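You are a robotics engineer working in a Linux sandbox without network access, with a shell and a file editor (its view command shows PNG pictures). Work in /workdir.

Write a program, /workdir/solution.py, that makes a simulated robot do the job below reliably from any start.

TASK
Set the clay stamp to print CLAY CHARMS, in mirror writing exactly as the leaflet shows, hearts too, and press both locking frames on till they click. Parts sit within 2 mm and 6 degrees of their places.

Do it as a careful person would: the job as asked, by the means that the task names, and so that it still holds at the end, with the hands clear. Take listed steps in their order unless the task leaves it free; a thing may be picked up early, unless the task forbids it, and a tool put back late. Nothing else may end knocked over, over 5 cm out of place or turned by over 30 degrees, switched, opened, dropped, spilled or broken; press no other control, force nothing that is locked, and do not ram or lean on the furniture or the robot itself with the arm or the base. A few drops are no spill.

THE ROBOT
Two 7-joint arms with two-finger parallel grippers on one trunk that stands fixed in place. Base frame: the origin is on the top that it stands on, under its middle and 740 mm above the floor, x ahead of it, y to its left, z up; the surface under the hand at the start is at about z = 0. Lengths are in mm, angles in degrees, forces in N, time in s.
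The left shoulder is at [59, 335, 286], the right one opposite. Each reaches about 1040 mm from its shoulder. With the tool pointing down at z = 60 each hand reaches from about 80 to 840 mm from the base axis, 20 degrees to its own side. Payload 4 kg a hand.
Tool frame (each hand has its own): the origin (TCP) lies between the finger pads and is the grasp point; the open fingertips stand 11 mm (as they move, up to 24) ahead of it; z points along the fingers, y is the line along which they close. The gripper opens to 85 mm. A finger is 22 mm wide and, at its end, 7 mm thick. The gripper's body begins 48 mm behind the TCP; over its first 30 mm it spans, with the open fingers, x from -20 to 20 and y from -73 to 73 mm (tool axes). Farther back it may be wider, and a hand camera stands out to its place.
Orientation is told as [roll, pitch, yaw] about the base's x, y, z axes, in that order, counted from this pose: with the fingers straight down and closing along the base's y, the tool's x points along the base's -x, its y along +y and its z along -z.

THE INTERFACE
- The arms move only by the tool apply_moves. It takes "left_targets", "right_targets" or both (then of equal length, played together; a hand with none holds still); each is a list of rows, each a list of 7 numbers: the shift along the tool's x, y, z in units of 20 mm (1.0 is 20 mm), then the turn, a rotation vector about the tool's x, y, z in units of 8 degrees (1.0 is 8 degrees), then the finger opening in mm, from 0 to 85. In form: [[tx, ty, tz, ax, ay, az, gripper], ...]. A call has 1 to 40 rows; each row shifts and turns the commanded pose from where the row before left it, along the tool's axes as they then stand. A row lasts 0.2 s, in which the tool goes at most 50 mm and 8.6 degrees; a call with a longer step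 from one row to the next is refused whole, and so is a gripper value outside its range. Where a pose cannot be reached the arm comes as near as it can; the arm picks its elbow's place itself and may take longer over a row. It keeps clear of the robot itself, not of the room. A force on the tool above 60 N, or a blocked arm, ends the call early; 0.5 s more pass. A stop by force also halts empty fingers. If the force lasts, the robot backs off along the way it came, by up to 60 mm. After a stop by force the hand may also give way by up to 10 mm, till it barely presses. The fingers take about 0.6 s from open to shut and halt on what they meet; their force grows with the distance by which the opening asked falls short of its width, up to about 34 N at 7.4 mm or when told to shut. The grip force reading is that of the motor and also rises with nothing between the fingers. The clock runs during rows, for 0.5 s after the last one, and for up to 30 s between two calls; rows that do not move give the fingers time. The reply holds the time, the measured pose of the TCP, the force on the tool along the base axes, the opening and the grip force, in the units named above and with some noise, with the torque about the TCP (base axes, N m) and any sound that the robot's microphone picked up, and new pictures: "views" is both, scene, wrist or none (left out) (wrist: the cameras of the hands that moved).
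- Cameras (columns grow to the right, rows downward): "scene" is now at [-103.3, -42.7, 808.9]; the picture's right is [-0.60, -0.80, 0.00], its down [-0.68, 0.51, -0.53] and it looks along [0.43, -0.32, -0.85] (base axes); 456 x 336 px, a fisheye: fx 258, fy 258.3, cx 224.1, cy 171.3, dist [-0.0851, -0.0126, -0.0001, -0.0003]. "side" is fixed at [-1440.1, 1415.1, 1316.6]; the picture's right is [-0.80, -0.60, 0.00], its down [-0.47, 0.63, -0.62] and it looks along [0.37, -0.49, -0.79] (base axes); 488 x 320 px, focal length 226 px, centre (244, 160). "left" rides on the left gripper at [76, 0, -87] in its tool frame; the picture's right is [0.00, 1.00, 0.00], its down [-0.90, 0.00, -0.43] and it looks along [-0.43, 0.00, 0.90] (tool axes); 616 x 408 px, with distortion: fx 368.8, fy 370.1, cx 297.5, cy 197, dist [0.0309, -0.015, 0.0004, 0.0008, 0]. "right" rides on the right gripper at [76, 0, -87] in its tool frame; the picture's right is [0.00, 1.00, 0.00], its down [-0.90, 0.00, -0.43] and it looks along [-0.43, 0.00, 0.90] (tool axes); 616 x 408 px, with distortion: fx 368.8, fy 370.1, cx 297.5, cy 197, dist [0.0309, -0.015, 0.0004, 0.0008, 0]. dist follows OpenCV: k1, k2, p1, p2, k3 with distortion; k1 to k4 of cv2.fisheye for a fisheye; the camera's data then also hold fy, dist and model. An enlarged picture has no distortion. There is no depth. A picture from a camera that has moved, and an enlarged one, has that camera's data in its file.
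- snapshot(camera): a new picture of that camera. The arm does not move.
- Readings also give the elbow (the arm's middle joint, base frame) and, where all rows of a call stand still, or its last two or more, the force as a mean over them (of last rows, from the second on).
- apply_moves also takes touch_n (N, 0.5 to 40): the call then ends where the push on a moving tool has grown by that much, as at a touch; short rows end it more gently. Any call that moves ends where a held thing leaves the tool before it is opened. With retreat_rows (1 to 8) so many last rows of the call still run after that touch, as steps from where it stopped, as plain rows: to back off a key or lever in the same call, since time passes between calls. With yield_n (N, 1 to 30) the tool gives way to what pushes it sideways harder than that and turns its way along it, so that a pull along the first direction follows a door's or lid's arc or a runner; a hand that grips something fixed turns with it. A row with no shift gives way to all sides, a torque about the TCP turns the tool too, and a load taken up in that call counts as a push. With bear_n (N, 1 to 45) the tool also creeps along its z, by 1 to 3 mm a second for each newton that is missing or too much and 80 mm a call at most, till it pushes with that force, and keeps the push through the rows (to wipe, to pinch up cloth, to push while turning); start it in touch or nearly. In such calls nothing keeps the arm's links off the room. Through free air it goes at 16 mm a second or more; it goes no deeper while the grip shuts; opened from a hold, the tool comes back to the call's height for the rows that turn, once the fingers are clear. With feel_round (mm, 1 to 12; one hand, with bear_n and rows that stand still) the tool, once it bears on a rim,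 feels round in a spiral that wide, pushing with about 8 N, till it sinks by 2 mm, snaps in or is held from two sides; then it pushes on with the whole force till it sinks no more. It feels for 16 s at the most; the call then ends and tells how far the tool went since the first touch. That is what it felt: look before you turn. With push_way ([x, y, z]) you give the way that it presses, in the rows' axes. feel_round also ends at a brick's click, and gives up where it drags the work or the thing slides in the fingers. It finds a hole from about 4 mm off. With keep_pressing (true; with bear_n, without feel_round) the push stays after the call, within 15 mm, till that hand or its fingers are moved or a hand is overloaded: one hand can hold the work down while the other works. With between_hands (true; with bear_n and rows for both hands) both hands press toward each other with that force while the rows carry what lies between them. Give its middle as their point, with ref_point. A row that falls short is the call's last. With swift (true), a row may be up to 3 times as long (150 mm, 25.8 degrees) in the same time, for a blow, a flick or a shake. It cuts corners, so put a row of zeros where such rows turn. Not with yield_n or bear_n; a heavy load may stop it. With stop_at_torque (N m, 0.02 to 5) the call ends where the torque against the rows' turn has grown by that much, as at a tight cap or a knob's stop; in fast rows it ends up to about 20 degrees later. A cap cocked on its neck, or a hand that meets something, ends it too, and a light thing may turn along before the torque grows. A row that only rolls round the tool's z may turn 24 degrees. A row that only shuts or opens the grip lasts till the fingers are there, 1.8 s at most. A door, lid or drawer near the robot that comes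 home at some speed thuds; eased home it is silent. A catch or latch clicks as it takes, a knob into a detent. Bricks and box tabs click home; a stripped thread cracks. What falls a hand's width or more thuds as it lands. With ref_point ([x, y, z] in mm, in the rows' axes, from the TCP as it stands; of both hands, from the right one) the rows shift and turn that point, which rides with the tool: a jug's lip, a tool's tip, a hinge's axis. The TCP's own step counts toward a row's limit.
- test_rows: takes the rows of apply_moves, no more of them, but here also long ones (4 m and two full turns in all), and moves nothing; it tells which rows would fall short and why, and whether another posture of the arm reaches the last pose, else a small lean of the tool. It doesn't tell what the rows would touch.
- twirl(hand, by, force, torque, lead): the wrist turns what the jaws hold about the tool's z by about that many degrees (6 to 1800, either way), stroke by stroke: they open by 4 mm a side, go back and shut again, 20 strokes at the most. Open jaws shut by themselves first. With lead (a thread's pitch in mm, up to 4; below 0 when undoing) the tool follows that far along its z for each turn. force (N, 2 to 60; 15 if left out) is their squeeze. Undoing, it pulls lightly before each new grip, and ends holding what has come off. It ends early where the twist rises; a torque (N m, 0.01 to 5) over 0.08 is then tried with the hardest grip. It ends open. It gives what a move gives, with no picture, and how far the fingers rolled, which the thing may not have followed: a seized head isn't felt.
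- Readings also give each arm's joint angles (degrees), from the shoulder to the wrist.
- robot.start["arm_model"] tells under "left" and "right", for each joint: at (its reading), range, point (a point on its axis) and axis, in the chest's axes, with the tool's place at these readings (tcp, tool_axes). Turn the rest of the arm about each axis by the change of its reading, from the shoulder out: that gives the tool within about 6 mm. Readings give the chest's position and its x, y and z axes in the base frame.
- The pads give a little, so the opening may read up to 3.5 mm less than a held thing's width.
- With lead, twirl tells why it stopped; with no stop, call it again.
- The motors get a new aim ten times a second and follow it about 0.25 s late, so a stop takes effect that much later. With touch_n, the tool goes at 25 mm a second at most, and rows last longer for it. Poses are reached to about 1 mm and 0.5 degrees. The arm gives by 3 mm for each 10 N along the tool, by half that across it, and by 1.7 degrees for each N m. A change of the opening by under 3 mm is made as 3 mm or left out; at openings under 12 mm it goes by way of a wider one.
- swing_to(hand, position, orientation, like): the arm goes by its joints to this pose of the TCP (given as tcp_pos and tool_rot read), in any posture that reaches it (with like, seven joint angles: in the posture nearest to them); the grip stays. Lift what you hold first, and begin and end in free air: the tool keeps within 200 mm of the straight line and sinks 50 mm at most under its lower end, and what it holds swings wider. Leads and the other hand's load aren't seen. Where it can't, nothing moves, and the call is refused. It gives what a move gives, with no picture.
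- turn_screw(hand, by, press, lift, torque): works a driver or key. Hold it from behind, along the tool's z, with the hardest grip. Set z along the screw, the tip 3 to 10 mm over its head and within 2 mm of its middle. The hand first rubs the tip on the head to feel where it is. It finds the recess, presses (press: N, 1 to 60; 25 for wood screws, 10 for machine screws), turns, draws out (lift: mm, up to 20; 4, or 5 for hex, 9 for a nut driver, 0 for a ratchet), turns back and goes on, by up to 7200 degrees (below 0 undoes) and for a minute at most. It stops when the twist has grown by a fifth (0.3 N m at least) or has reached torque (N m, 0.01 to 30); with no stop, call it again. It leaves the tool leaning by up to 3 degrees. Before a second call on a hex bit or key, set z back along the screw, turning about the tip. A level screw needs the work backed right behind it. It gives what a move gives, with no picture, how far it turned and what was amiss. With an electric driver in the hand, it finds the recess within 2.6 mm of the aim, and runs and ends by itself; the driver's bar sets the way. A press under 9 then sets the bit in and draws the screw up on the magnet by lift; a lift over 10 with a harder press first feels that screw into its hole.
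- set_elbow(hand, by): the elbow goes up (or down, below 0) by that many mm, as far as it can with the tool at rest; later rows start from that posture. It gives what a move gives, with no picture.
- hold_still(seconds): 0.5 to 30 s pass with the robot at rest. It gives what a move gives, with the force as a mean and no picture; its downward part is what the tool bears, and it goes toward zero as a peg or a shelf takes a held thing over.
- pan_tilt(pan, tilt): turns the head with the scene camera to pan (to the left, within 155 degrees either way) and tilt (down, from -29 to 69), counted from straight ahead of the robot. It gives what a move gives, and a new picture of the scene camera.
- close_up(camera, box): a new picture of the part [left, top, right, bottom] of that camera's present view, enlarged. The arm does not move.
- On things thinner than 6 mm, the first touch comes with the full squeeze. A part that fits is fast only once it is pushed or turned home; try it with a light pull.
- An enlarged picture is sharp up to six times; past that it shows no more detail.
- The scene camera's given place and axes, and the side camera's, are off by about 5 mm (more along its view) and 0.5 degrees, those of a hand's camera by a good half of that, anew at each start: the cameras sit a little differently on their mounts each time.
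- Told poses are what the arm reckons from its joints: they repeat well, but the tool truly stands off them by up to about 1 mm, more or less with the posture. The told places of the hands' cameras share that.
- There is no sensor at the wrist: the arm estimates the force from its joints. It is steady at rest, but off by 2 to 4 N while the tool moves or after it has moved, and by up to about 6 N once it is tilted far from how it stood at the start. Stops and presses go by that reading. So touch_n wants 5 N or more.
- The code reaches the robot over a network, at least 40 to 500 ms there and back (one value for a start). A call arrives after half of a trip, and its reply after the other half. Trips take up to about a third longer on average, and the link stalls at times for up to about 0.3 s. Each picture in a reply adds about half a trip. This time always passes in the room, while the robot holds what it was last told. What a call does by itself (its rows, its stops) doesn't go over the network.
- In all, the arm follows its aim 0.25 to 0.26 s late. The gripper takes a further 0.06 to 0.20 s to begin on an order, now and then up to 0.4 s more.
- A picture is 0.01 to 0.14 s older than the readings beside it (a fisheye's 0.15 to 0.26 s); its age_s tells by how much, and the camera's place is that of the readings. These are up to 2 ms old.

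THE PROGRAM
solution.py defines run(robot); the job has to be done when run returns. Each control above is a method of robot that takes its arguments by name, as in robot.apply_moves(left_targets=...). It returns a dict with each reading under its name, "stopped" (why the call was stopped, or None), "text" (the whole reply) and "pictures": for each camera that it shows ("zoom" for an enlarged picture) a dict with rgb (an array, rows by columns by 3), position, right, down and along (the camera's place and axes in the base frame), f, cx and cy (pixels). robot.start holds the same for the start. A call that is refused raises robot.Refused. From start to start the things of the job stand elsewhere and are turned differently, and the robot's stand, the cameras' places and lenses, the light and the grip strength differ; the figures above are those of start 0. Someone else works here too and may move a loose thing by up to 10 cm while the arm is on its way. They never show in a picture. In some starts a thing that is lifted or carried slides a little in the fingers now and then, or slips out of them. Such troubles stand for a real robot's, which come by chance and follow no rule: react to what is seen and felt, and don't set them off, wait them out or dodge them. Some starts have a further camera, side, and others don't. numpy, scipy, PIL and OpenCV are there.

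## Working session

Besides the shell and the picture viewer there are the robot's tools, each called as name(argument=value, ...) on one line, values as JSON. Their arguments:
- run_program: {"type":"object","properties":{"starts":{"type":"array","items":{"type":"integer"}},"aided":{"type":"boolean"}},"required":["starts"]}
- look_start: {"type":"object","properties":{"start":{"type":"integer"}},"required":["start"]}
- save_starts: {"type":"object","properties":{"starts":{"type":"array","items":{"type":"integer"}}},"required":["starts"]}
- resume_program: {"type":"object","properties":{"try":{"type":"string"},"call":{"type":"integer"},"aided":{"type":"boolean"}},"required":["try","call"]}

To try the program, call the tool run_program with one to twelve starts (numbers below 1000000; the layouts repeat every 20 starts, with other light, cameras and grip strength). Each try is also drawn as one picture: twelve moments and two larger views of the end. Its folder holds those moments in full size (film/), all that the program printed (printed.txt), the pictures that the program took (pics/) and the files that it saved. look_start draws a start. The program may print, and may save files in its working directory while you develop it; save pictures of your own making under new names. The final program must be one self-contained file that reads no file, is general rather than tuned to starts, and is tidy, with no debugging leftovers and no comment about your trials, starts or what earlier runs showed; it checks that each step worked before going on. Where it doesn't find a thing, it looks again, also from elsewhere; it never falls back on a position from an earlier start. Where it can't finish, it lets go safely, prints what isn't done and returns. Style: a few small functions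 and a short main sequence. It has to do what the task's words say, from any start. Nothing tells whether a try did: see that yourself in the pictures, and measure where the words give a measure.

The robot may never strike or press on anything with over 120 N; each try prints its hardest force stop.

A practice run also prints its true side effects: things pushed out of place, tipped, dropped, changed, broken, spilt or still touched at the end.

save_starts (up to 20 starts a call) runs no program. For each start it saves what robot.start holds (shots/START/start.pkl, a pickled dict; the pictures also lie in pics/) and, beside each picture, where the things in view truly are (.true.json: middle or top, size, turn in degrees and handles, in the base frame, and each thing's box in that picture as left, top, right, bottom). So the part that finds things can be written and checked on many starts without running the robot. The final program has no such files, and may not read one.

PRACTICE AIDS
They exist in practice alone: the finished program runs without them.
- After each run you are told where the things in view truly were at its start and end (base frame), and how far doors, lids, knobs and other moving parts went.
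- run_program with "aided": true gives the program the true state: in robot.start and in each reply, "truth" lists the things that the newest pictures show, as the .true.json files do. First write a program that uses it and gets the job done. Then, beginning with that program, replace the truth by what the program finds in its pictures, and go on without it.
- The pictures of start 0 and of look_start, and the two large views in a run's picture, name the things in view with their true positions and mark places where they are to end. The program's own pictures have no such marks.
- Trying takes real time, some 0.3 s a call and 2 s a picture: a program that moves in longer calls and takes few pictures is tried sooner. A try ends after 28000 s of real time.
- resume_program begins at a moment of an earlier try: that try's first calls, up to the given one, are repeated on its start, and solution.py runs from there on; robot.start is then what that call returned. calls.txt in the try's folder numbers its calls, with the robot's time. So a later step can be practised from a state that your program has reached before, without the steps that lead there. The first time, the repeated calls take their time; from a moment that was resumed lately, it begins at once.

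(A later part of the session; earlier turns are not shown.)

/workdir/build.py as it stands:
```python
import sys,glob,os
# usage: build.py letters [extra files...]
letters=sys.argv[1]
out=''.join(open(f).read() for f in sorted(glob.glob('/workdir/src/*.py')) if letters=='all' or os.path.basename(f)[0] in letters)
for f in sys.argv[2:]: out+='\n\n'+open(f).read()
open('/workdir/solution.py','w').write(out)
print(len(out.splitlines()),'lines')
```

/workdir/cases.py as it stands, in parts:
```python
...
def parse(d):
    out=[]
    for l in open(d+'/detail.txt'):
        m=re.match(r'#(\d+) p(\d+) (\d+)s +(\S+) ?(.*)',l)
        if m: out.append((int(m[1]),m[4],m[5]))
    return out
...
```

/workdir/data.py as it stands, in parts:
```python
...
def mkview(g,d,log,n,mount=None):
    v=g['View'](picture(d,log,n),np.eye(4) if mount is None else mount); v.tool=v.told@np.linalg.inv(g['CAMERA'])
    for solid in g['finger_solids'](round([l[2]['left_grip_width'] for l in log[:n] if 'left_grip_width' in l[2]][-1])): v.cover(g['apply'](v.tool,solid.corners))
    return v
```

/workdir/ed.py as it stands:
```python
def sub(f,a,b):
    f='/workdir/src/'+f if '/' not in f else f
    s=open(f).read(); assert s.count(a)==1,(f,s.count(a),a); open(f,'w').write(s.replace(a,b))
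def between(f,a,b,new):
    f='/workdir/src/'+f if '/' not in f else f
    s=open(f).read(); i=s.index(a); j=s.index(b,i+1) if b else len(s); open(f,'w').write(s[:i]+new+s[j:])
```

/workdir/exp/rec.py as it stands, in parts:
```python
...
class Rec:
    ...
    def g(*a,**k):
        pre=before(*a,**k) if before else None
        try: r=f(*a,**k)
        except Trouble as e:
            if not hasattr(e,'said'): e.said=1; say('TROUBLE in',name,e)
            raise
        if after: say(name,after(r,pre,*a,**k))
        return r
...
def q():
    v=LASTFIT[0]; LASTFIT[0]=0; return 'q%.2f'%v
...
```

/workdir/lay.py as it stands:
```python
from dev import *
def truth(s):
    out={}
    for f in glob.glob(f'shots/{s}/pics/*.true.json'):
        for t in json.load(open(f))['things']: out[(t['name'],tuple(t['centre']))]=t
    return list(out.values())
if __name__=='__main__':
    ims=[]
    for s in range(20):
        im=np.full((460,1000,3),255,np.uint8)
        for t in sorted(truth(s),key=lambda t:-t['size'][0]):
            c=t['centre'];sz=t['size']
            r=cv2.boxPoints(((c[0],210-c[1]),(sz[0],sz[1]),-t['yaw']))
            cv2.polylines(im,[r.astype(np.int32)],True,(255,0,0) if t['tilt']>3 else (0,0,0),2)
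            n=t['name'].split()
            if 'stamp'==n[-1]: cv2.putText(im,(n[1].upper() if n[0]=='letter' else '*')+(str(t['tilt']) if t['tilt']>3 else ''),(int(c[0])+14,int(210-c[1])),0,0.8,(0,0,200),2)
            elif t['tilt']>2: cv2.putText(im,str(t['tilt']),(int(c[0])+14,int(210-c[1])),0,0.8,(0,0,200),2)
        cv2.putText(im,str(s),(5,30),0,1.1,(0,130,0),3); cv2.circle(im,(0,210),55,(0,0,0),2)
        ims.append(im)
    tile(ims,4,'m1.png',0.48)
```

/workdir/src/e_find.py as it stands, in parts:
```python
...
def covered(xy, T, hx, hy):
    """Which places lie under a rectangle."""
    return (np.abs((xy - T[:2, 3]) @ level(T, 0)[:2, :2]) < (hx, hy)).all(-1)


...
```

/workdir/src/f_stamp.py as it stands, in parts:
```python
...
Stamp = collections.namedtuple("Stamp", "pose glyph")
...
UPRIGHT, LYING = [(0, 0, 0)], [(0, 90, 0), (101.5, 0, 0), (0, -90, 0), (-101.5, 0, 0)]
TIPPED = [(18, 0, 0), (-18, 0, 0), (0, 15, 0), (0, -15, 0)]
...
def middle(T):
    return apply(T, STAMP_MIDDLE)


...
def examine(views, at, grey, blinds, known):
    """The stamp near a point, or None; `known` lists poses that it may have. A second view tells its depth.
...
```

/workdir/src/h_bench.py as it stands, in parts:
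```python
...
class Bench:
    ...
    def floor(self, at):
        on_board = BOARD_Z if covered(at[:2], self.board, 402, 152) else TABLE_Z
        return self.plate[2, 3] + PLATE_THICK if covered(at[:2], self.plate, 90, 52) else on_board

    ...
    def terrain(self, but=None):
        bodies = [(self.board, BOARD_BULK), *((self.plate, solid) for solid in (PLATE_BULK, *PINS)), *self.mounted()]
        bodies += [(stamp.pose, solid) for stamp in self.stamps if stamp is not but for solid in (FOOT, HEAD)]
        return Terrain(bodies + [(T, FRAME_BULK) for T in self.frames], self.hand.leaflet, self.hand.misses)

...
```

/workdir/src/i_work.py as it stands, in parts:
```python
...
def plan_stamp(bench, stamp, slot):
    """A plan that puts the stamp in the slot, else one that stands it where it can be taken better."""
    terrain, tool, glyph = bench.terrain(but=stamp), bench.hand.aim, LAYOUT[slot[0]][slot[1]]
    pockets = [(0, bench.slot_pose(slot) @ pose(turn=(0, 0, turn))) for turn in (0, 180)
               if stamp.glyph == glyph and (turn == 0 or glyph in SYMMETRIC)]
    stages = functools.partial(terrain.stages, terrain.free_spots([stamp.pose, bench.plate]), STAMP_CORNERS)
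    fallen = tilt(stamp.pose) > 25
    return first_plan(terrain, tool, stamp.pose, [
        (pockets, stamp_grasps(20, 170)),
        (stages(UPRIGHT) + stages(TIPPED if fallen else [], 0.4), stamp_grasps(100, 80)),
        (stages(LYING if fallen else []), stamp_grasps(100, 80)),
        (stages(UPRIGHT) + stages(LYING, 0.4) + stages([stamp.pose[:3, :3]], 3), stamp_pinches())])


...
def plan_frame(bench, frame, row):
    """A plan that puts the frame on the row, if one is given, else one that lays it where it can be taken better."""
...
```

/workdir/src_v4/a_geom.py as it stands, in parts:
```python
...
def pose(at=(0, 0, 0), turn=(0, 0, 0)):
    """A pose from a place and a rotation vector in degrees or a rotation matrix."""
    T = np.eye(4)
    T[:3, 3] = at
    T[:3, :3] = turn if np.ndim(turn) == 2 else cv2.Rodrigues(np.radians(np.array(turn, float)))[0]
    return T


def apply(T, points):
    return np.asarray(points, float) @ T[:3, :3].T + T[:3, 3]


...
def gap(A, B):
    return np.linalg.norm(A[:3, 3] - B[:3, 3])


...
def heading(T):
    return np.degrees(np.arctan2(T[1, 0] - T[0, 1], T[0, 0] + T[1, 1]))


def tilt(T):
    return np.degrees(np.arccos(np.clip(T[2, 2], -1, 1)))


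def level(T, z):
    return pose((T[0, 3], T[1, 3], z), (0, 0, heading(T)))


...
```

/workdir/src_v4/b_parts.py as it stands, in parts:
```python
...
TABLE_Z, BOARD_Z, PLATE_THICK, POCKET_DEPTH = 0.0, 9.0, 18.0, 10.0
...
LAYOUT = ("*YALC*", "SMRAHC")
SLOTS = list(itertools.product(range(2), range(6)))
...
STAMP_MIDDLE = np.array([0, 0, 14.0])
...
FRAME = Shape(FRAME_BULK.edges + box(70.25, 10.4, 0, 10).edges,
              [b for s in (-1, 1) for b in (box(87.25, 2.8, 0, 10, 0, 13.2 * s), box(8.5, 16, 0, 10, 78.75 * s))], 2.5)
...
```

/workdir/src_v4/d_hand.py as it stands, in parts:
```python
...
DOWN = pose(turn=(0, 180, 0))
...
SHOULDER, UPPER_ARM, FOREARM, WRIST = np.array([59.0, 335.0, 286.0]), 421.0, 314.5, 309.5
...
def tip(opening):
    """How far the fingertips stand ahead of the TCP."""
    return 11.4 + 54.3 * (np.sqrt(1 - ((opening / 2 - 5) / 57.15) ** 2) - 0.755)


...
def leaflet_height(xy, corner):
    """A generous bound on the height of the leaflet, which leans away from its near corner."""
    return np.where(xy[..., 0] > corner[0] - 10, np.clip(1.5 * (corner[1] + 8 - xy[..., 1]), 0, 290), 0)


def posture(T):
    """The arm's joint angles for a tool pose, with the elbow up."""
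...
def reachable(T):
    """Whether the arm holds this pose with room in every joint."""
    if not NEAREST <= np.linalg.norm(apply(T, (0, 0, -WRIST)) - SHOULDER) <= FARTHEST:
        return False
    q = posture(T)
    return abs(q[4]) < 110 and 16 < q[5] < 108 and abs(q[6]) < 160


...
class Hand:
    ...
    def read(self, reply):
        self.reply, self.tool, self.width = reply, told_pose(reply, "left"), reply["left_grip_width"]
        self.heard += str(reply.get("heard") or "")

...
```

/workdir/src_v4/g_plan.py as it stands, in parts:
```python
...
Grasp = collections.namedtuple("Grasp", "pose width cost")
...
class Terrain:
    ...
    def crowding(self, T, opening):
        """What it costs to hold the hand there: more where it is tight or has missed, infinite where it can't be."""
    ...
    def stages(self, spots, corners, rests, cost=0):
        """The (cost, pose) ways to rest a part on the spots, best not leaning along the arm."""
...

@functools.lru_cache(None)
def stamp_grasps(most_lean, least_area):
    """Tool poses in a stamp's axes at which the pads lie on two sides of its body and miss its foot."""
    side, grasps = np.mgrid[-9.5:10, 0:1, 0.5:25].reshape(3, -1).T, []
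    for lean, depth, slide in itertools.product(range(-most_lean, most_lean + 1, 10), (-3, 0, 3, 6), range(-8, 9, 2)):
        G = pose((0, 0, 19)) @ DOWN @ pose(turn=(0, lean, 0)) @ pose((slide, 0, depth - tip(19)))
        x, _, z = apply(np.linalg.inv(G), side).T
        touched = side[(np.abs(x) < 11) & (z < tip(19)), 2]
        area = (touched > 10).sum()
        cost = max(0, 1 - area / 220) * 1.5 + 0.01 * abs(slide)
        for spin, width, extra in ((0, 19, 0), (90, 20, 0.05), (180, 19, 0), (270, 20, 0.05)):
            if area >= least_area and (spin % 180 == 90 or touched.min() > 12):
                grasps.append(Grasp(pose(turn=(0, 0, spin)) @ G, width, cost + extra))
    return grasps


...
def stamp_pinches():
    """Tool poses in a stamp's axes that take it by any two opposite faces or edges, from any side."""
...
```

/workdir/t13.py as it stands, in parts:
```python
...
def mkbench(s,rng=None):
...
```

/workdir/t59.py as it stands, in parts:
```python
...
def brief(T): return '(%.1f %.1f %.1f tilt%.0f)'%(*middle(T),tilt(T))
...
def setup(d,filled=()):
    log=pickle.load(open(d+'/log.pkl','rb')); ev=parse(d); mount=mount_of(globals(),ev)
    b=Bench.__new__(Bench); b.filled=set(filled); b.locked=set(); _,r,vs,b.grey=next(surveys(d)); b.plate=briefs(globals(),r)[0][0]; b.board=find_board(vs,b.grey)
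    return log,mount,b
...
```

```bash
cd /workdir && cat > t70.py <<'E'
from t13 import *
b=mkbench(18); st=[s for s in b.stamps if s.glyph=='Y'][0]; b.hand.leaflet=np.array([686,-216.])
st=Stamp(pose((883.5,-24.9,9),(0,0,-69.3)),'Y'); b.stamps=[s for s in b.stamps if s.glyph!='Y']+[st]
terr=b.terrain(but=st)
for name,gs in (('grasps',stamp_grasps(100,80)),('pinches',stamp_pinches())):
    ok=[(g,terr.crowding(st.pose@g.pose,g.width+12),terr.crowding(st.pose@g.pose,g.width+7)) for g in gs if reachable(st.pose@g.pose) and tilt(st.pose@g.pose@DOWN)<66]
    print(name,len(gs),len(ok),collections.Counter((g.width,round(tilt(st.pose@g.pose@DOWN)),c,c2) for g,c,c2 in ok))
print(collections.Counter((g.width,round(tilt(g.pose@DOWN))) for g in stamp_pinches() if abs(g.pose[2,1])<0.1 and 0.5<abs(g.pose[0,1])<0.9))
E
OMP_NUM_THREADS=1 python t70.py
```

```text
grasps 1728 0 Counter()
pinches 9621 70 Counter({(34, 56, inf, inf): 36, (35, 51, inf, inf): 19, (34, 53, inf, inf): 13, (22, 53, inf, inf): 1, (33, 53, inf, inf): 1})
Counter({(32, 165): 192, (32, 150): 184, (32, 135): 164, (28, 15): 148, (28, 30): 132, (32, 120): 120, (28, 45): 120, (32, 180): 112, (32, 105): 86, (28, 0): 84, (28, 60): 56, (32, 90): 40, (32, 75): 40, (32, 60): 40, (28, 75): 36, (31, 90): 32, (30, 75): 32, (32, 45): 20, (27, 90): 16, (30, 150): 12, (28, 120): 10, (28, 105): 8, (28, 90): 8, (21, 90): 5, (20, 90): 5, (30, 105): 4, (17, 90): 2, (23, 90): 2, (30, 120): 2, (16, 90): 2, (22, 90): 2})
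```

```bash
cd /workdir && cat >> t70.py <<'E'
seen=set()
for g in stamp_pinches():
    if abs(g.pose[2,1])<0.1 and 0.5<abs(g.pose[0,1])<0.9 and g.width==28 and round(tilt(g.pose@DOWN)) in (45,60):
        T=st.pose@g.pose; k=tuple(T[:3,:3].round(1).ravel())
        if k not in seen:
            seen.add(k); print(T[:3,2].round(2),T[:3,3].round(0),np.linalg.norm(apply(T, (0, 0, -WRIST)) - SHOULDER).round(),posture(T).round(),reachable(T))
E
OMP_NUM_THREADS=1 python t70.py | tail -17
```

```text
Counter({(32, 165): 192, (32, 150): 184, (32, 135): 164, (28, 15): 148, (28, 30): 132, (32, 120): 120, (28, 45): 120, (32, 180): 112, (32, 105): 86, (28, 0): 84, (28, 60): 56, (32, 90): 40, (32, 75): 40, (32, 60): 40, (28, 75): 36, (31, 90): 32, (30, 75): 32, (32, 45): 20, (27, 90): 16, (30, 150): 12, (28, 120): 10, (28, 105): 8, (28, 90): 8, (21, 90): 5, (20, 90): 5, (30, 105): 4, (17, 90): 2, (23, 90): 2, (30, 120): 2, (16, 90): 2, (22, 90): 2})
[ 0.77 -0.39 -0.5 ] [865. -15.  45.] 618.0 [  22.   70.    0.   67. -165.   17.  -12.] False
[ 0.63 -0.32 -0.71] [871. -18.  50.] 667.0 [  22.   70.    0.   50.  -13.   15. -164.] False
[-0.63  0.32 -0.71] [902. -34.  35.] 1139.0 [  24.   89.    0.    6.    3.  130. -176.] False
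[-0.77  0.39 -0.5 ] [902. -34.  39.] 1192.0 [  24.   92.    0.    6.    4.  142. -176.] False
[ 0.32  0.81 -0.5 ] [876. -44.  45.] 958.0 [ 41.  93.   0.   6.  57. 102.  72.] False
[ 0.26  0.66 -0.71] [878. -38.  50.] 937.0 [38. 88.  0.  6. 43. 98. 75.] False
[-0.26 -0.66 -0.71] [891.  -6.  35.] 923.0 [  9.  89.   0.   6. -44.  95. 103.] False
[-0.32 -0.81 -0.5 ] [891.  -5.  39.] 940.0 [  6.  93.   0.   6. -57.  99. 106.] False
[-0.77  0.39 -0.5 ] [900. -33.  44.] 1189.0 [ 24.  92.   0.   6.   4. 142.   4.] False
[-0.63  0.32 -0.71] [896. -31.  50.] 1132.0 [ 24.  88.   0.   6.   3. 131.   4.] False
[ 0.63 -0.32 -0.71] [865. -16.  35.] 662.0 [ 22.  71.   0.  52. -16.  12.  19.] False
[ 0.77 -0.39 -0.5 ] [863. -15.  36.] 617.0 [  22.   71.    0.   67. -166.   18.  169.] False
[-0.32 -0.81 -0.5 ] [890.  -8.  44.] 938.0 [  6.  93.   0.   6. -58.  99. -74.] False
[-0.26 -0.66 -0.71] [889. -12.  50.] 922.0 [  9.  88.   0.   6. -44.  96. -78.] False
[ 0.26  0.66 -0.71] [876. -44.  35.] 940.0 [  38.   89.    0.    6.   43.   98. -106.] False
[ 0.32  0.81 -0.5 ] [875. -46.  36.] 960.0 [  41.   93.    0.    6.   56.  102. -108.] False
```

```bash
cd /workdir && python - <<'E'
from ed import *
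between('g_plan.py','def stamp_grasps(','@functools.lru_cache(None)\ndef stamp_pinches','''def stamp_grasps(most_lean, least_area, spin_step=90):
    """Tool poses in a stamp's axes at which the pads lie on two sides or edges of its body and miss its foot."""
    side, grasps = np.mgrid[-9.5:10, 0:1, 0.5:25].reshape(3, -1).T, []
    for lean, depth, slide in itertools.product(range(-most_lean, most_lean + 1, 10), (-3, 0, 3, 6), range(-8, 9, 2)):
        G = pose((0, 0, 19)) @ DOWN @ pose(turn=(0, lean, 0)) @ pose((slide, 0, depth - tip(19)))
        x, _, z = apply(np.linalg.inv(G), side).T
        touched = side[(np.abs(x) < 11) & (z < tip(19)), 2]
        area = (touched > 10).sum()
        cost = max(0, 1 - area / 220) * 1.5 + 0.01 * abs(slide)
        for spin in range(0, 360, spin_step):
            if area >= least_area and (spin % 180 == 90 or touched.min() > 12):
                spun = pose(turn=(0, 0, spin))
                width = round(np.abs(spun[:2, 1]) @ (20, 19))
                grasps.append(Grasp(spun @ G, width, cost + {0: 0, 90: 0.05}.get(spin % 180, 1)))
    return grasps


''')
sub('i_work.py','(stages(UPRIGHT) + stages(TIPPED if fallen else [], 0.4), stamp_grasps(100, 80)),','(stages(UPRIGHT) + stages(TIPPED if fallen else [], 0.4), stamp_grasps(100, 80, 90 if fallen else 15)),')
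E
cat > t71.py <<'E'
from t13 import *
b=mkbench(18); b.hand.leaflet=np.array([686,-216.]); b.frames=[]
az=float(sys.argv[1])
for r in (860,900,930,960,980,1000):
    out=[]; t0=time.time()
    xy=SHOULDER[:2]+r*np.array([np.cos(np.radians(az)),np.sin(np.radians(az))])
    for h in (0,12,25,37,45,55,68,80):
        st=Stamp(pose((*xy,b.floor(np.r_[xy,0])),(0,0,az+h)),'Y'); b.stamps=[st]
        try:
            p,d=plan_stamp(b,st,(0,1)); out.append('%.1f/%d/w%d'%(p.cost,round(tilt(st.pose@p.grasp.pose@DOWN)),p.grasp.width))
        except Trouble: out.append('FAIL')
    print(r,xy.round(),' '.join('%-11s'%o for o in out),'%.0fs'%(time.time()-t0),flush=True)
E
export OMP_NUM_THREADS=1; python t71.py -23 > a.txt & python t71.py -33 > b.txt; wait; cat a.txt b.txt
```

```text
860 [851.  -1.] 1.2/30/w19  1.2/30/w19  1.2/30/w19  1.7/40/w19  1.6/40/w20  1.4/40/w20  0.9/30/w20  0.9/30/w20  14s
900 [887. -17.] 1.8/40/w19  1.8/40/w19  1.8/40/w19  2.6/50/w19  2.8/40/w28  2.2/50/w20  1.5/40/w20  1.5/40/w20  15s
930 [915. -28.] 1.8/40/w19  2.1/40/w19  2.6/50/w19  2.9/40/w28  2.8/40/w28  2.9/40/w27  2.2/50/w20  1.5/40/w20  18s
960 [943. -40.] 3.7/50/w24  2.7/50/w19  3.4/60/w19  3.8/50/w28  3.6/50/w27  3.7/50/w28  3.3/60/w20  2.2/50/w20  26s
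980 [961. -48.] 4.4/60/w24  4.5/60/w26  4.9/60/w28  FAIL        4.4/60/w27  4.9/60/w24  4.0/60/w20  4.8/60/w27  28s
1000 [980. -56.] FAIL        FAIL        FAIL        FAIL        FAIL        FAIL        FAIL        FAIL        62s
860 [ 780. -133.] 1.2/30/w19  1.1/30/w19  1.1/30/w19  1.7/40/w19  1.6/40/w20  1.5/40/w20  0.9/30/w20  0.9/30/w20  15s
900 [ 814. -155.] 1.8/40/w19  1.8/40/w19  1.7/40/w19  2.6/50/w19  2.7/40/w26  2.2/50/w20  1.5/40/w20  1.5/40/w20  18s
930 [ 839. -172.] 1.8/40/w19  2.1/40/w19  2.6/50/w19  2.9/40/w26  2.8/40/w28  2.9/40/w27  2.2/50/w20  1.5/40/w20  22s
960 [ 864. -188.] 3.7/50/w24  2.7/50/w19  3.8/50/w24  3.9/50/w28  3.7/50/w27  4.0/50/w28  3.5/60/w20  2.6/50/w20  50s
980 [ 881. -199.] 5.3/60/w24  5.0/60/w26  5.0/60/w28  FAIL        5.3/60/w27  5.0/60/w24  FAIL        FAIL        106s
1000 [ 898. -210.] FAIL        FAIL        FAIL        FAIL        FAIL        FAIL        FAIL        FAIL        175s
```

```bash
cd /workdir && python - <<'E'
import glob,re,collections
out=collections.defaultdict(list)
for d in sorted(glob.glob('runs/0[23]*_start*')):
    if int(d[5:8])<21: continue
    try: L=open(d+'/detail.txt').read().split('\n')
    except: continue
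    s=int(d.split('start')[1]); slip=False
    for l in L:
        if 'TROUBLE' in l: slip=True
        m=re.search(r'plan_(stamp|frame) (\(.*?\)|\S+) (\S+|\(.*?\)) direct=(\w+) cost ([\d.]+) open (\d+) lean (\d+)',l)
        if m and float(m.group(5))>2.8 and not slip: out[s%20].append('%d:%s%s c%s o%s l%s'%(s,m.group(2),m.group(3)[:1],m.group(5),m.group(6),m.group(7)))
for k in sorted(out): print(k,'; '.join(out[k])[:420])
E
cat > t72.py <<'E'
from t13 import *
def clear_of(b,T,me):
    p=T[:2,3]
    return (all(np.linalg.norm(s.pose[:2,3]-p)>34 for s in b.stamps if s is not me) and not any(covered(p,F,87+17,16+17) for F in b.frames)
        and not covered(p,b.plate,107,69) and covered(p,b.board,388,138))
rng=np.random.default_rng(int(sys.argv[1])); n=0; t0=time.time(); costs=[]
while time.time()-t0<500:
    s=rng.integers(20); b=mkbench(s); st=b.stamps[rng.integers(len(b.stamps))]
    if tilt(st.pose)>3 or st.glyph in 'ET': continue
    a=rng.uniform(0,2*np.pi); T=pose((*(rng.uniform(30,100)*np.array([np.cos(a),np.sin(a)])),0))@st.pose@pose(turn=(0,0,rng.uniform(0,360)))
    if not clear_of(b,T,st): continue
    new=Stamp(T,st.glyph); b.stamps=[x for x in b.stamps if x is not st]+[new]; slot=[k for k in SLOTS if LAYOUT[k[0]][k[1]]==st.glyph][0]; n+=1
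    try: p,d=plan_stamp(b,new,slot); costs.append(p.cost)
    except Trouble: print('FAIL',s,st.glyph,T[:2,3].round(),'r%.0f'%np.linalg.norm(T[:2,3]-SHOULDER[:2]),'nearest %.0f'%min(gap(x.pose,T) for x in b.stamps[:-1]),flush=True)
print(n,np.percentile(costs,[50,90,99,100]))
E
export OMP_NUM_THREADS=1; python t72.py 0 > a.txt & python t72.py 1 > b.txt; wait; cat a.txt b.txt
```

```text
7 87:(0, 2)N c3.1 o47 l18
12 52:(1, 2)N c2.9 o31 l20; 172:(1, 2)N c2.9 o31 l20
18 118:(0, 1)Y c4.1 o32 l60; 118:(0, 1)Y c7.0 o37 l60; 118:(1, 2)N c3.2 o31 l10; 118:(1, 2)N c3.1 o31 l11; 138:(0, 1)Y c4.1 o32 l60; 138:(0, 1)Y c4.0 o32 l60; 138:(1, 2)N c3.3 o31 l10; 138:(1, 2)N c3.1 o31 l11
2078 [0.3  0.88 1.54 2.66]
1914 [0.3  0.88 1.76 3.61]
```

```bash
cd /workdir && cat > t73.py <<'E'
from t59 import *
import re,t13
rng=np.random.default_rng(0)
runs={0:'030_start160',1:'030_start161',7:'031_start187',12:'031_start172',13:'031_start173',14:'031_start174',15:'031_start175',17:'031_start177',18:'029_start138',19:'031_start179'}
for s in list(runs)[int(sys.argv[1])::2]:
    d='runs/'+runs[s]; log,mount,b0=setup(d); ev=parse(d); cl=[i for i,l in enumerate(log) if l[0]=='close_up']
    tr=[t for t in truth(s) if t['name'].endswith('stamp') and t['tilt']>3]; done=set()
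    for n,w,r in ev:
        m=re.search(r'\((-?[\d.]+) (-?[\d.]+) (-?[\d.]+) h(-?[\d.]+) t([\d.]+)',r)
        if w=='examine' and r.startswith('2') and m and float(m.group(5))>8:
            x=np.array(m.groups(),float); t=[t for t in tr if np.linalg.norm(np.array(t['centre'][:2])-x[:2])<25]
            if not t or t[0]['name'] in done: continue
            done.add(t[0]['name']); views=[mkview(globals(),d,log,i,mount) for i in [i for i in cl if i<=n][-2:]]
            st=b0.examine(views,np.array(t[0]['centre'],float)); b=t13.mkbench(s)
            if s==18: b.hand.leaflet=np.array([686,-216.])
            b.stamps=[q for q in b.stamps if np.linalg.norm(middle(q.pose)[:2]-t[0]['centre'][:2])>3]; out=[]
            for k in range(10):
                T=pose(rng.normal(0,0.8,3))@st.pose@pose(STAMP_MIDDLE,rng.normal(0,2.5,3))@pose(-STAMP_MIDDLE)
                try: p,_=t13.plan_stamp(b,t13.Stamp(T,None),(0,1)); out.append('%.1f>%d'%(p.cost,round(tilt(p.target))))
                except t13.Trouble: out.append('FAIL')
            print(s,t[0]['name'][:8],brief(st.pose),' '.join(out),flush=True)
E
export OMP_NUM_THREADS=1; timeout 560 python t73.py 0 > a.txt 2>&1 & timeout 560 python t73.py 1 > b.txt 2>&1; wait; cat a.txt b.txt | cut -c1-200
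```

```text
[(0, 232), (30, 1), (45, 1), (90, 4), (101, 5)]
0 letter c (290.0 146.7 10.1 tilt90) 2.7>15 2.9>15 2.9>15 2.9>15 2.9>15 2.7>15 2.9>15 2.6>15 2.7>15 2.9>15
7 letter c (359.4 133.2 17.7 tilt28) 0.4>0 0.5>0 0.5>0 0.4>0 0.4>0 0.4>0 0.5>0 0.5>0 0.5>0 0.4>0
13 letter s (369.7 154.5 11.8 tilt101) 2.1>18 2.2>18 2.6>18 2.3>18 2.6>18 2.3>18 2.1>18 2.2>18 2.3>18 2.6>18
15 letter s (469.0 152.0 11.6 tilt102) 2.3>18 2.4>18 2.6>18 2.3>18 2.3>18 2.5>18 2.9>18 2.5>18 2.4>18 2.5>18
18 letter r (384.2 -205.1 10.2 tilt91) 2.9>15 3.1>15 0.6>90 0.6>90 0.9>90 0.6>90 3.1>15 0.9>90 3.1>15 0.9>90
[(0, 232), (30, 1), (45, 1), (90, 4), (101, 5)]
1 letter l (293.1 132.3 17.9 tilt45) 0.7>0 0.6>0 0.6>0 0.7>0 0.6>0 0.7>0 0.8>0 0.7>0 0.6>0 0.7>0
12 letter r (556.2 -212.7 10.1 tilt90) 0.7>90 0.7>90 0.7>90 0.7>90 0.7>90 0.7>90 0.9>90 0.7>90 0.7>90 0.7>90
14 heart st (382.9 151.1 11.5 tilt102) 2.3>18 2.3>18 2.7>18 2.4>18 2.6>18 2.8>18 2.2>18 2.7>0 2.4>18 2.6>18
17 heart st (323.9 141.8 10.0 tilt90) 0.6>90 3.2>0 0.8>90 0.8>90 2.9>15 0.6>90 1.1>90 0.6>90 2.9>15 1.3>90
17 letter r (308.7 -206.2 11.5 tilt101) 0.4>102 2.5>18 0.4>102 0.4>102 0.4>102 2.6>18 0.4>102 0.5>102 2.6>18 0.4>102
19 letter l (317.8 152.2 11.5 tilt101) 0.5>102 0.9>102 0.9>102 0.5>102 0.9>102 1.0>102 0.5>102 0.5>102 1.1>102 0.5>102
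```

```bash
cd /workdir && cat > t74.py <<'E'
from t13 import *
rng=np.random.default_rng(int(sys.argv[1])); n=0; t0=time.time(); costs=[]; ind=0
while time.time()-t0<240:
    s=rng.integers(20); b=mkbench(s); b.stamps=[x for x in b.stamps if x.glyph in 'ET']; b.filled=set(SLOTS)
    if b.board[0,3]>500: b.hand.leaflet=np.array([686,-216.])
    k=rng.integers(2); F=b.frames[k]; other=b.frames[1-k]
    a=rng.uniform(0,2*np.pi); T=pose((*(rng.uniform(20,100)*np.array([np.cos(a),np.sin(a)])),0))@F@pose(turn=(0,0,rng.uniform(-20,20)))
    P=apply(T,FRAME.points)[:,:2]
    if covered(P,b.plate,93,55).any() or covered(P,other,90,19).any() or any(covered(P,x.pose,14,16).any() for x in b.stamps) or leaflet_height(P,b.hand.leaflet).max()>0: continue
    T=level(T,BOARD_Z if covered(P,b.board,400,150).any() else 0); b.frames=[other]; n+=1
    try: p,d=plan_frame(b,T,int(rng.integers(2))); costs.append(p.cost); ind+=not d
    except Trouble: print('FAIL',s,T[:3,3].round(),round(heading(T)),flush=True)
print(n,ind,np.percentile(costs,[50,90,99,100]))
E
export OMP_NUM_THREADS=1; python t74.py 0 > a.txt & python t74.py 1 > b.txt; wait; cat a.txt b.txt | tail -20; python build.py all exp/rec.py; awk 'length>120' src/*.py
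```

```text
1387 42 [0.15 0.6  1.9  2.97]
1434 31 [0.15 0.64 1.81 4.66]
1530 lines
```

run_program(starts=[198,218,238,258,196,183,194,197])

```text
start 198: the program ran to its end; ended at 1452 s after 666 calls; force stops 0; side effects: none; picture: runs/032_start198/film.png
truly, at the start (base frame, mm): steel stamp plate middle [545.0, -26.0, 22.0], turned -6.0 degrees; heart stamp middle [728.0, 32.0, 23.0], turned -94.0 degrees; letter c stamp middle [202.0, 34.0, 23.0], turned 9.0 degrees; letter l stamp middle [140.0, -16.0, 23.0], turned -1.0 degrees; letter a stamp middle [723.0, -50.0, 23.0], turned -155.0 degrees; letter y stamp middle [883.0, -25.0, 23.0], turned -70.0 degrees; heart stamp middle [193.0, -55.0, 23.0], turned 8.0 degrees; letter c stamp middle [365.0, -32.0, 23.0], turned 90.0 degrees; letter h stamp middle [806.0, 72.0, 23.0], turned -166.0 degrees; letter a stamp middle [681.0, -23.0, 23.0], turned -158.0 degrees; letter r stamp middle [384.0, -205.0, 10.0], turned -158.0 degrees; letter m stamp middle [675.0, 40.0, 23.0], turned 0.0 degrees; letter s stamp middle [406.0, -35.0, 23.0], turned 82.0 degrees; locking frame middle [574.0, -178.0, 14.0], turned -31.0 degrees; locking frame middle [520.0, 70.0, 14.0], turned -180.0 degrees; letter t stamp middle [300.0, -100.0, 23.0], turned -6.0 degrees
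truly, at the end (base frame, mm): steel stamp plate middle [546.0, -27.0, 22.0], turned -6.0 degrees; heart stamp middle [484.0, -47.0, 31.0], turned 174.0 degrees; letter c stamp middle [490.0, 4.0, 31.0], turned 175.0 degrees; letter a stamp middle [536.0, -1.0, 31.0], turned 174.0 degrees; letter y stamp middle [578.0, -57.0, 31.0], turned 174.0 degrees; letter c stamp middle [508.0, -50.0, 31.0], turned 174.0 degrees; letter h stamp middle [513.0, 2.0, 31.0], turned 174.0 degrees; letter a stamp middle [555.0, -55.0, 31.0], turned 175.0 degrees; letter r stamp middle [560.0, -3.0, 31.0], turned 175.0 degrees; letter m stamp middle [583.0, -5.0, 31.0], turned 175.0 degrees; letter s stamp middle [606.0, -8.0, 31.0], turned -6.0 degrees; locking frame middle [543.0, -53.0, 32.0], turned -6.0 degrees; locking frame middle [548.0, -2.0, 32.0], turned 174.0 degrees; stamp ware board middle [520.0, -31.0, 5.0], turned 180.0 degrees; letter t stamp middle [300.0, -101.0, 23.0], turned -6.0 degrees
Interrupted: stopped in row 10 (left hand): the held thing left the tool; the commanded pose is now the measured one
Interrupted: no stamp R is in sight
Interrupted: stopped in row 7 (left hand): the held thing left the tool; the commanded pose is now the measured one
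Interrupted: stopped in row 4 (left hand): the held thing left the tool; the commanded pose is now the measured one
calls 667 pics 217 sim 1452 real 2518

start 218: the program ran to its end; ended at 1228 s after 590 calls; force stops 0; side effects: none; picture: runs/032_start218/film.png
truly, at the start (base frame, mm): steel stamp plate middle [545.0, -26.0, 22.0], turned -6.0 degrees; heart stamp middle [728.0, 32.0, 23.0], turned -94.0 degrees; letter c stamp middle [202.0, 34.0, 23.0], turned 9.0 degrees; letter l stamp middle [140.0, -16.0, 23.0], turned -1.0 degrees; letter y stamp middle [883.0, -25.0, 23.0], turned -70.0 degrees; heart stamp middle [193.0, -55.0, 23.0], turned 8.0 degrees; letter c stamp middle [365.0, -32.0, 23.0], turned 90.0 degrees; letter h stamp middle [806.0, 72.0, 23.0], turned -166.0 degrees; letter a stamp middle [681.0, -23.0, 23.0], turned -158.0 degrees; letter r stamp middle [384.0, -205.0, 10.0], turned -158.0 degrees; letter m stamp middle [675.0, 40.0, 23.0], turned 0.0 degrees; letter s stamp middle [406.0, -35.0, 23.0], turned 82.0 degrees; locking frame middle [574.0, -178.0, 14.0], turned -31.0 degrees; locking frame middle [520.0, 70.0, 14.0], turned -180.0 degrees; letter t stamp middle [300.0, -100.0, 23.0], turned -6.0 degrees; stamp ware board middle [520.0, -30.0, 5.0], turned 180.0 degrees
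truly, at the end (base frame, mm): steel stamp plate middle [546.0, -27.0, 22.0], turned -5.0 degrees; heart stamp middle [602.0, -58.0, 31.0], turned 175.0 degrees; letter c stamp middle [490.0, 4.0, 31.0], turned 175.0 degrees; letter a stamp middle [537.0, 0.0, 31.0], turned 175.0 degrees; letter y stamp middle [578.0, -56.0, 31.0], turned 175.0 degrees; letter c stamp middle [508.0, -50.0, 31.0], turned 175.0 degrees; letter h stamp middle [513.0, 2.0, 31.0], turned 175.0 degrees; letter r stamp middle [560.0, -2.0, 31.0], turned 175.0 degrees; letter m stamp middle [584.0, -5.0, 31.0], turned 175.0 degrees; letter s stamp middle [607.0, -7.0, 31.0], turned -5.0 degrees; locking frame middle [543.0, -53.0, 32.0], turned -5.0 degrees; locking frame middle [548.0, -1.0, 32.0], turned 175.0 degrees; stamp ware board middle [520.0, -30.0, 5.0], turned -180.0 degrees; letter t stamp middle [300.0, -100.0, 23.0], turned -6.0 degrees
truly, parts that move: brown carton left bottom flap turns from 90 (shut) to 0 (open) degrees: 0 at the start, 0 to 0 on the way, 0 at the end
Interrupted: stopped in row 5 (left hand): the held thing left the tool; the commanded pose is now the measured one
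Interrupted: no stamp R is in sight
calls 591 pics 171 sim 1228 real 2078

start 238: the program ran to its end; ended at 900 s after 521 calls; force stops 0; side effects: none; picture: runs/032_start238/film.png
truly, at the start (base frame, mm): steel stamp plate middle [545.0, -26.0, 22.0], turned -6.0 degrees; heart stamp middle [728.0, 32.0, 23.0], turned -94.0 degrees; letter c stamp middle [202.0, 34.0, 23.0], turned 9.0 degrees; letter l stamp middle [140.0, -16.0, 23.0], turned -1.0 degrees; letter a stamp middle [723.0, -50.0, 23.0], turned -155.0 degrees; letter y stamp middle [883.0, -25.0, 23.0], turned -70.0 degrees; heart stamp middle [193.0, -55.0, 23.0], turned 8.0 degrees; letter c stamp middle [365.0, -32.0, 23.0], turned 90.0 degrees; letter h stamp middle [806.0, 72.0, 23.0], turned -166.0 degrees; letter a stamp middle [681.0, -23.0, 23.0], turned -158.0 degrees; letter r stamp middle [384.0, -205.0, 10.0], turned -158.0 degrees; letter m stamp middle [675.0, 40.0, 23.0], turned 0.0 degrees; letter s stamp middle [406.0, -35.0, 23.0], turned 82.0 degrees; locking frame middle [574.0, -178.0, 14.0], turned -31.0 degrees; locking frame middle [520.0, 70.0, 14.0], turned -180.0 degrees; stamp ware board middle [520.0, -30.0, 5.0], turned 180.0 degrees
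truly, at the end (base frame, mm): steel stamp plate middle [545.0, -26.0, 22.0], turned -6.0 degrees; heart stamp middle [601.0, -58.0, 31.0], turned 175.0 degrees; letter c stamp middle [489.0, 5.0, 31.0], turned 174.0 degrees; letter a stamp middle [536.0, 1.0, 31.0], turned 175.0 degrees; letter y stamp middle [578.0, -56.0, 31.0], turned 174.0 degrees; letter c stamp middle [508.0, -49.0, 31.0], turned 174.0 degrees; letter h stamp middle [513.0, 3.0, 31.0], turned 174.0 degrees; letter a stamp middle [554.0, -53.0, 31.0], turned 174.0 degrees; letter r stamp middle [559.0, -2.0, 31.0], turned 175.0 degrees; letter m stamp middle [583.0, -4.0, 31.0], turned 174.0 degrees; letter s stamp middle [606.0, -6.0, 31.0], turned -6.0 degrees; locking frame middle [543.0, -52.0, 32.0], turned -6.0 degrees; locking frame middle [548.0, 0.0, 32.0], turned 174.0 degrees; stamp ware board middle [520.0, -30.0, 5.0], turned 180.0 degrees; letter e stamp middle [740.0, -100.0, 23.0], turned 171.0 degrees; letter t stamp middle [300.0, -100.0, 23.0], turned -6.0 degrees
calls 522 pics 143 sim 900 real 1609

start 258: the program ran to its end; ended at 1083 s after 575 calls; force stops 0; side effects: none; picture: runs/032_start258/film.png
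truly, at the start (base frame, mm): steel stamp plate middle [545.0, -26.0, 22.0], turned -5.0 degrees; heart stamp middle [728.0, 32.0, 23.0], turned -94.0 degrees; letter c stamp middle [202.0, 34.0, 23.0], turned 9.0 degrees; letter l stamp middle [140.0, -16.0, 23.0], turned -1.0 degrees; letter a stamp middle [723.0, -50.0, 23.0], turned -155.0 degrees; letter y stamp middle [883.0, -25.0, 23.0], turned -70.0 degrees; heart stamp middle [193.0, -55.0, 23.0], turned 9.0 degrees; letter c stamp middle [365.0, -32.0, 23.0], turned 90.0 degrees; letter h stamp middle [806.0, 72.0, 23.0], turned -166.0 degrees; letter a stamp middle [681.0, -23.0, 23.0], turned -158.0 degrees; letter r stamp middle [384.0, -205.0, 10.0], turned -158.0 degrees; letter m stamp middle [675.0, 40.0, 23.0], turned 0.0 degrees; letter s stamp middle [406.0, -35.0, 23.0], turned 82.0 degrees; locking frame middle [574.0, -178.0, 14.0], turned -31.0 degrees; locking frame middle [520.0, 70.0, 14.0], turned -180.0 degrees; stamp ware board middle [520.0, -30.0, 5.0], turned -180.0 degrees
truly, at the end (base frame, mm): steel stamp plate middle [547.0, -27.0, 22.0], turned -6.0 degrees; heart stamp middle [603.0, -58.0, 31.0], turned 175.0 degrees; letter a stamp middle [537.0, 0.0, 31.0], turned 175.0 degrees; letter c stamp middle [491.0, 5.0, 31.0], turned 174.0 degrees; letter h stamp middle [515.0, 3.0, 31.0], turned 174.0 degrees; letter a stamp middle [556.0, -54.0, 31.0], turned 175.0 degrees; letter r stamp middle [561.0, -2.0, 31.0], turned 174.0 degrees; letter m stamp middle [584.0, -4.0, 31.0], turned 174.0 degrees; letter s stamp middle [608.0, -6.0, 31.0], turned -6.0 degrees; locking frame middle [544.0, -53.0, 32.0], turned -6.0 degrees; locking frame middle [549.0, -1.0, 32.0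], turned 174.0 degrees; stamp ware board middle [521.0, -30.0, 5.0], turned -180.0 degrees
Interrupted: stopped in row 4 (left hand): the held thing left the tool; the commanded pose is now the measured one
Interrupted: the load slipped out
calls 576 pics 161 sim 1083 real 1913

start 196: the program ran to its end; ended at 713 s after 448 calls; force stops 0; side effects: none; picture: runs/032_start196/film.png
truly, at the start (base frame, mm): steel stamp plate middle [472.0, -42.0, 22.0], turned -179.0 degrees; heart stamp middle [662.0, -55.0, 23.0], turned -40.0 degrees; letter c stamp middle [146.0, -29.0, 23.0], turned -111.0 degrees; letter l stamp middle [351.0, -63.0, 23.0], turned 21.0 degrees; letter a stamp middle [607.0, -8.0, 23.0], turned -65.0 degrees; letter y stamp middle [849.0, -97.0, 23.0], turned -5.0 degrees; heart stamp middle [213.0, 36.0, 23.0], turned 94.0 degrees; letter c stamp middle [225.0, -151.0, 23.0], turned -27.0 degrees; letter h stamp middle [723.0, 72.0, 23.0], turned 176.0 degrees; letter a stamp middle [682.0, -10.0, 23.0], turned -180.0 degrees; letter r stamp middle [301.0, 55.0, 23.0], turned 1.0 degrees; letter m stamp middle [605.0, -75.0, 23.0], turned 47.0 degrees; letter s stamp middle [265.0, 0.0, 23.0], turned -118.0 degrees; locking frame middle [543.0, -166.0, 14.0], turned 154.0 degrees; locking frame middle [470.0, 68.0, 14.0], turned -179.0 degrees; stamp ware board middle [471.0, -32.0, 5.0], turned -179.0 degrees
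truly, at the end (base frame, mm): steel stamp plate middle [472.0, -43.0, 22.0], turned -179.0 degrees; letter c stamp middle [413.0, -18.0, 31.0], turned -179.0 degrees; letter l stamp middle [461.0, -70.0, 31.0], turned -179.0 degrees; letter a stamp middle [485.0, -69.0, 31.0], turned -179.0 degrees; letter y stamp middle [508.0, -69.0, 31.0], turned -179.0 degrees; letter h stamp middle [436.0, -18.0, 31.0], turned -179.0 degrees; letter a stamp middle [460.0, -18.0, 31.0], turned -179.0 degrees; letter r stamp middle [483.0, -17.0, 31.0], turned -179.0 degrees; letter m stamp middle [507.0, -17.0, 31.0], turned -179.0 degrees; locking frame middle [473.0, -69.0, 32.0], turned -179.0 degrees; locking frame middle [472.0, -17.0, 32.0], turned -179.0 degrees; stamp ware board middle [472.0, -33.0, 5.0], turned -179.0 degrees; letter t stamp middle [253.0, -107.0, 23.0], turned -5.0 degrees
calls 449 pics 130 sim 713 real 1300

start 183: the program ran to its end; ended at 805 s after 475 calls; force stops 0; side effects: none; picture: runs/032_start183/film.png
truly, at the start (base frame, mm): steel stamp plate middle [520.0, -40.0, 22.0], turned -180.0 degrees; heart stamp middle [734.0, 18.0, 23.0], turned 167.0 degrees; letter c stamp middle [241.0, -74.0, 23.0], turned 136.0 degrees; letter l stamp middle [200.0, 22.0, 23.0], turned -52.0 degrees; letter a stamp middle [638.0, -7.0, 23.0], turned -67.0 degrees; letter y stamp middle [659.0, -164.0, 23.0], turned -80.0 degrees; heart stamp middle [339.0, -89.0, 23.0], turned 148.0 degrees; letter c stamp middle [160.0, 73.0, 23.0], turned 39.0 degrees; letter h stamp middle [894.0, 37.0, 23.0], turned 87.0 degrees; letter r stamp middle [350.0, -37.0, 23.0], turned 75.0 degrees; letter m stamp middle [712.0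, 61.0, 23.0], turned 38.0 degrees; letter s stamp middle [465.0, 119.0, 23.0], turned -25.0 degrees; locking frame middle [462.0, -155.0, 14.0], turned 8.0 degrees; locking frame middle [520.0, 70.0, 14.0], turned -180.0 degrees; letter t stamp middle [300.0, -100.0, 23.0], turned -6.0 degrees; stamp ware board middle [520.0, -30.0, 5.0], turned -180.0 degrees
truly, at the end (base frame, mm): steel stamp plate middle [521.0, -40.0, 22.0], turned -180.0 degrees; heart stamp middle [462.0, -66.0, 31.0], turned 180.0 degrees; letter a stamp middle [533.0, -66.0, 31.0], turned -180.0 degrees; letter y stamp middle [556.0, -66.0, 31.0], turned -180.0 degrees; heart stamp middle [579.0, -66.0, 31.0], turned -180.0 degrees; letter c stamp middle [462.0, -14.0, 31.0], turned 180.0 degrees; letter h stamp middle [486.0, -14.0, 31.0], turned 179.0 degrees; letter a stamp middle [509.0, -14.0, 31.0], turned -180.0 degrees; letter r stamp middle [533.0, -14.0, 31.0], turned -180.0 degrees; letter m stamp middle [556.0, -14.0, 31.0], turned -180.0 degrees; letter s stamp middle [579.0, -14.0, 31.0], turned 0.0 degrees; locking frame middle [521.0, -66.0, 32.0], turned 0.0 degrees; locking frame middle [521.0, -14.0, 32.0], turned 180.0 degrees; stamp ware board middle [520.0, -30.0, 5.0], turned -180.0 degrees; letter t stamp middle [300.0, -100.0, 23.0], turned -6.0 degrees
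calls 476 pics 142 sim 805 real 1512

start 194: the program ran to its end; ended at 1001 s after 546 calls; force stops 0; side effects: none; picture: runs/032_start194/film.png
truly, at the start (base frame, mm): steel stamp plate middle [495.0, -49.0, 22.0], turned 10.0 degrees; heart stamp middle [670.0, 51.0, 23.0], turned 4.0 degrees; letter c stamp middle [361.0, -10.0, 23.0], turned -4.0 degrees; letter l stamp middle [160.0, -92.0, 23.0], turned 0.0 degrees; letter a stamp middle [639.0, -125.0, 23.0], turned -105.0 degrees; letter y stamp middle [794.0, -156.0, 23.0], turned -158.0 degrees; heart stamp middle [383.0, 151.0, 12.0], turned 13.0 degrees; letter c stamp middle [210.0, -12.0, 23.0], turned -53.0 degrees; letter h stamp middle [839.0, 60.0, 23.0], turned -153.0 degrees; letter a stamp middle [687.0, -55.0, 23.0], turned 52.0 degrees; letter r stamp middle [434.0, 117.0, 23.0], turned -176.0 degrees; letter m stamp middle [602.0, 69.0, 23.0], turned -10.0 degrees; letter s stamp middle [142.0, -16.0, 23.0], turned 139.0 degrees; locking frame middle [470.0, -145.0, 14.0], turned -180.0 degrees; locking frame middle [470.0, 70.0, 14.0], turned -180.0 degrees; letter t stamp middle [250.0, -100.0, 23.0], turned -6.0 degrees
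truly, at the end (base frame, mm): steel stamp plate middle [496.0, -50.0, 22.0], turned 10.0 degrees; heart stamp middle [559.0, -65.0, 31.0], turned -169.0 degrees; letter c stamp middle [467.0, -82.0, 31.0], turned -170.0 degrees; letter y stamp middle [536.0, -70.0, 31.0], turned -170.0 degrees; heart stamp middle [443.0, -87.0, 31.0], turned -170.0 degrees; letter c stamp middle [434.0, -36.0, 31.0], turned -169.0 degrees; letter h stamp middle [457.0, -31.0, 31.0], turned -169.0 degrees; letter a stamp middle [480.0, -27.0, 31.0], turned -169.0 degrees; letter r stamp middle [504.0, -23.0, 31.0], turned -170.0 degrees; letter m stamp middle [526.0, -18.0, 31.0], turned -169.0 degrees; locking frame middle [501.0, -76.0, 32.0], turned -169.0 degrees; locking frame middle [492.0, -25.0, 32.0], turned -169.0 degrees; stamp ware board middle [471.0, -30.0, 5.0], turned -180.0 degrees; letter e stamp middle [691.0, -100.0, 23.0], turned 171.0 degrees; letter t stamp middle [251.0, -100.0, 23.0], turned -6.0 degrees
Interrupted: the grip missed
calls 547 pics 148 sim 1000 real 1848

start 197: the program ran to its end; ended at 973 s after 540 calls; force stops 0; side effects: none; picture: runs/032_start197/film.png
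truly, at the start (base frame, mm): steel stamp plate middle [470.0, -40.0, 22.0], turned 180.0 degrees; heart stamp middle [652.0, -21.0, 23.0], turned 113.0 degrees; letter c stamp middle [194.0, -83.0, 23.0], turned -97.0 degrees; letter l stamp middle [125.0, -77.0, 23.0], turned -128.0 degrees; letter a stamp middle [611.0, -50.0, 23.0], turned -15.0 degrees; letter y stamp middle [731.0, -171.0, 23.0], turned -71.0 degrees; heart stamp middle [324.0, 142.0, 10.0], turned -25.0 degrees; letter c stamp middle [314.0, -35.0, 23.0], turned -113.0 degrees; letter h stamp middle [834.0, 30.0, 23.0], turned -152.0 degrees; letter a stamp middle [625.0, -100.0, 23.0], turned -173.0 degrees; letter r stamp middle [309.0, -206.0, 11.0], turned 23.0 degrees; letter m stamp middle [626.0, 54.0, 23.0], turned -40.0 degrees; letter s stamp middle [125.0, 117.0, 23.0], turned -102.0 degrees; locking frame middle [470.0, -145.0, 14.0], turned -180.0 degrees; locking frame middle [470.0, 70.0, 14.0], turned -180.0 degrees; stamp ware board middle [470.0, -30.0, 5.0], turned 180.0 degrees
truly, at the end (base frame, mm): steel stamp plate middle [470.0, -40.0, 22.0], turned -180.0 degrees; heart stamp middle [529.0, -66.0, 31.0], turned -180.0 degrees; letter c stamp middle [411.0, -14.0, 31.0], turned -179.0 degrees; letter a stamp middle [482.0, -66.0, 31.0], turned -179.0 degrees; letter y stamp middle [506.0, -66.0, 31.0], turned -180.0 degrees; heart stamp middle [411.0, -66.0, 31.0], turned -180.0 degrees; letter h stamp middle [435.0, -14.0, 31.0], turned -179.0 degrees; letter a stamp middle [459.0, -14.0, 31.0], turned -180.0 degrees; letter r stamp middle [482.0, -14.0, 31.0], turned 180.0 degrees; letter m stamp middle [505.0, -14.0, 31.0], turned -180.0 degrees; locking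 frame middle [470.0, -66.0, 32.0], turned -180.0 degrees; locking frame middle [470.0, -14.0, 32.0], turned -180.0 degrees; stamp ware board middle [470.0, -30.0, 5.0], turned -180.0 degrees; letter e stamp middle [690.0, -100.0, 23.0], turned 171.0 degrees; letter t stamp middle [250.0, -100.0, 23.0], turned -6.0 degrees
calls 541 pics 144 sim 973 real 1694
```

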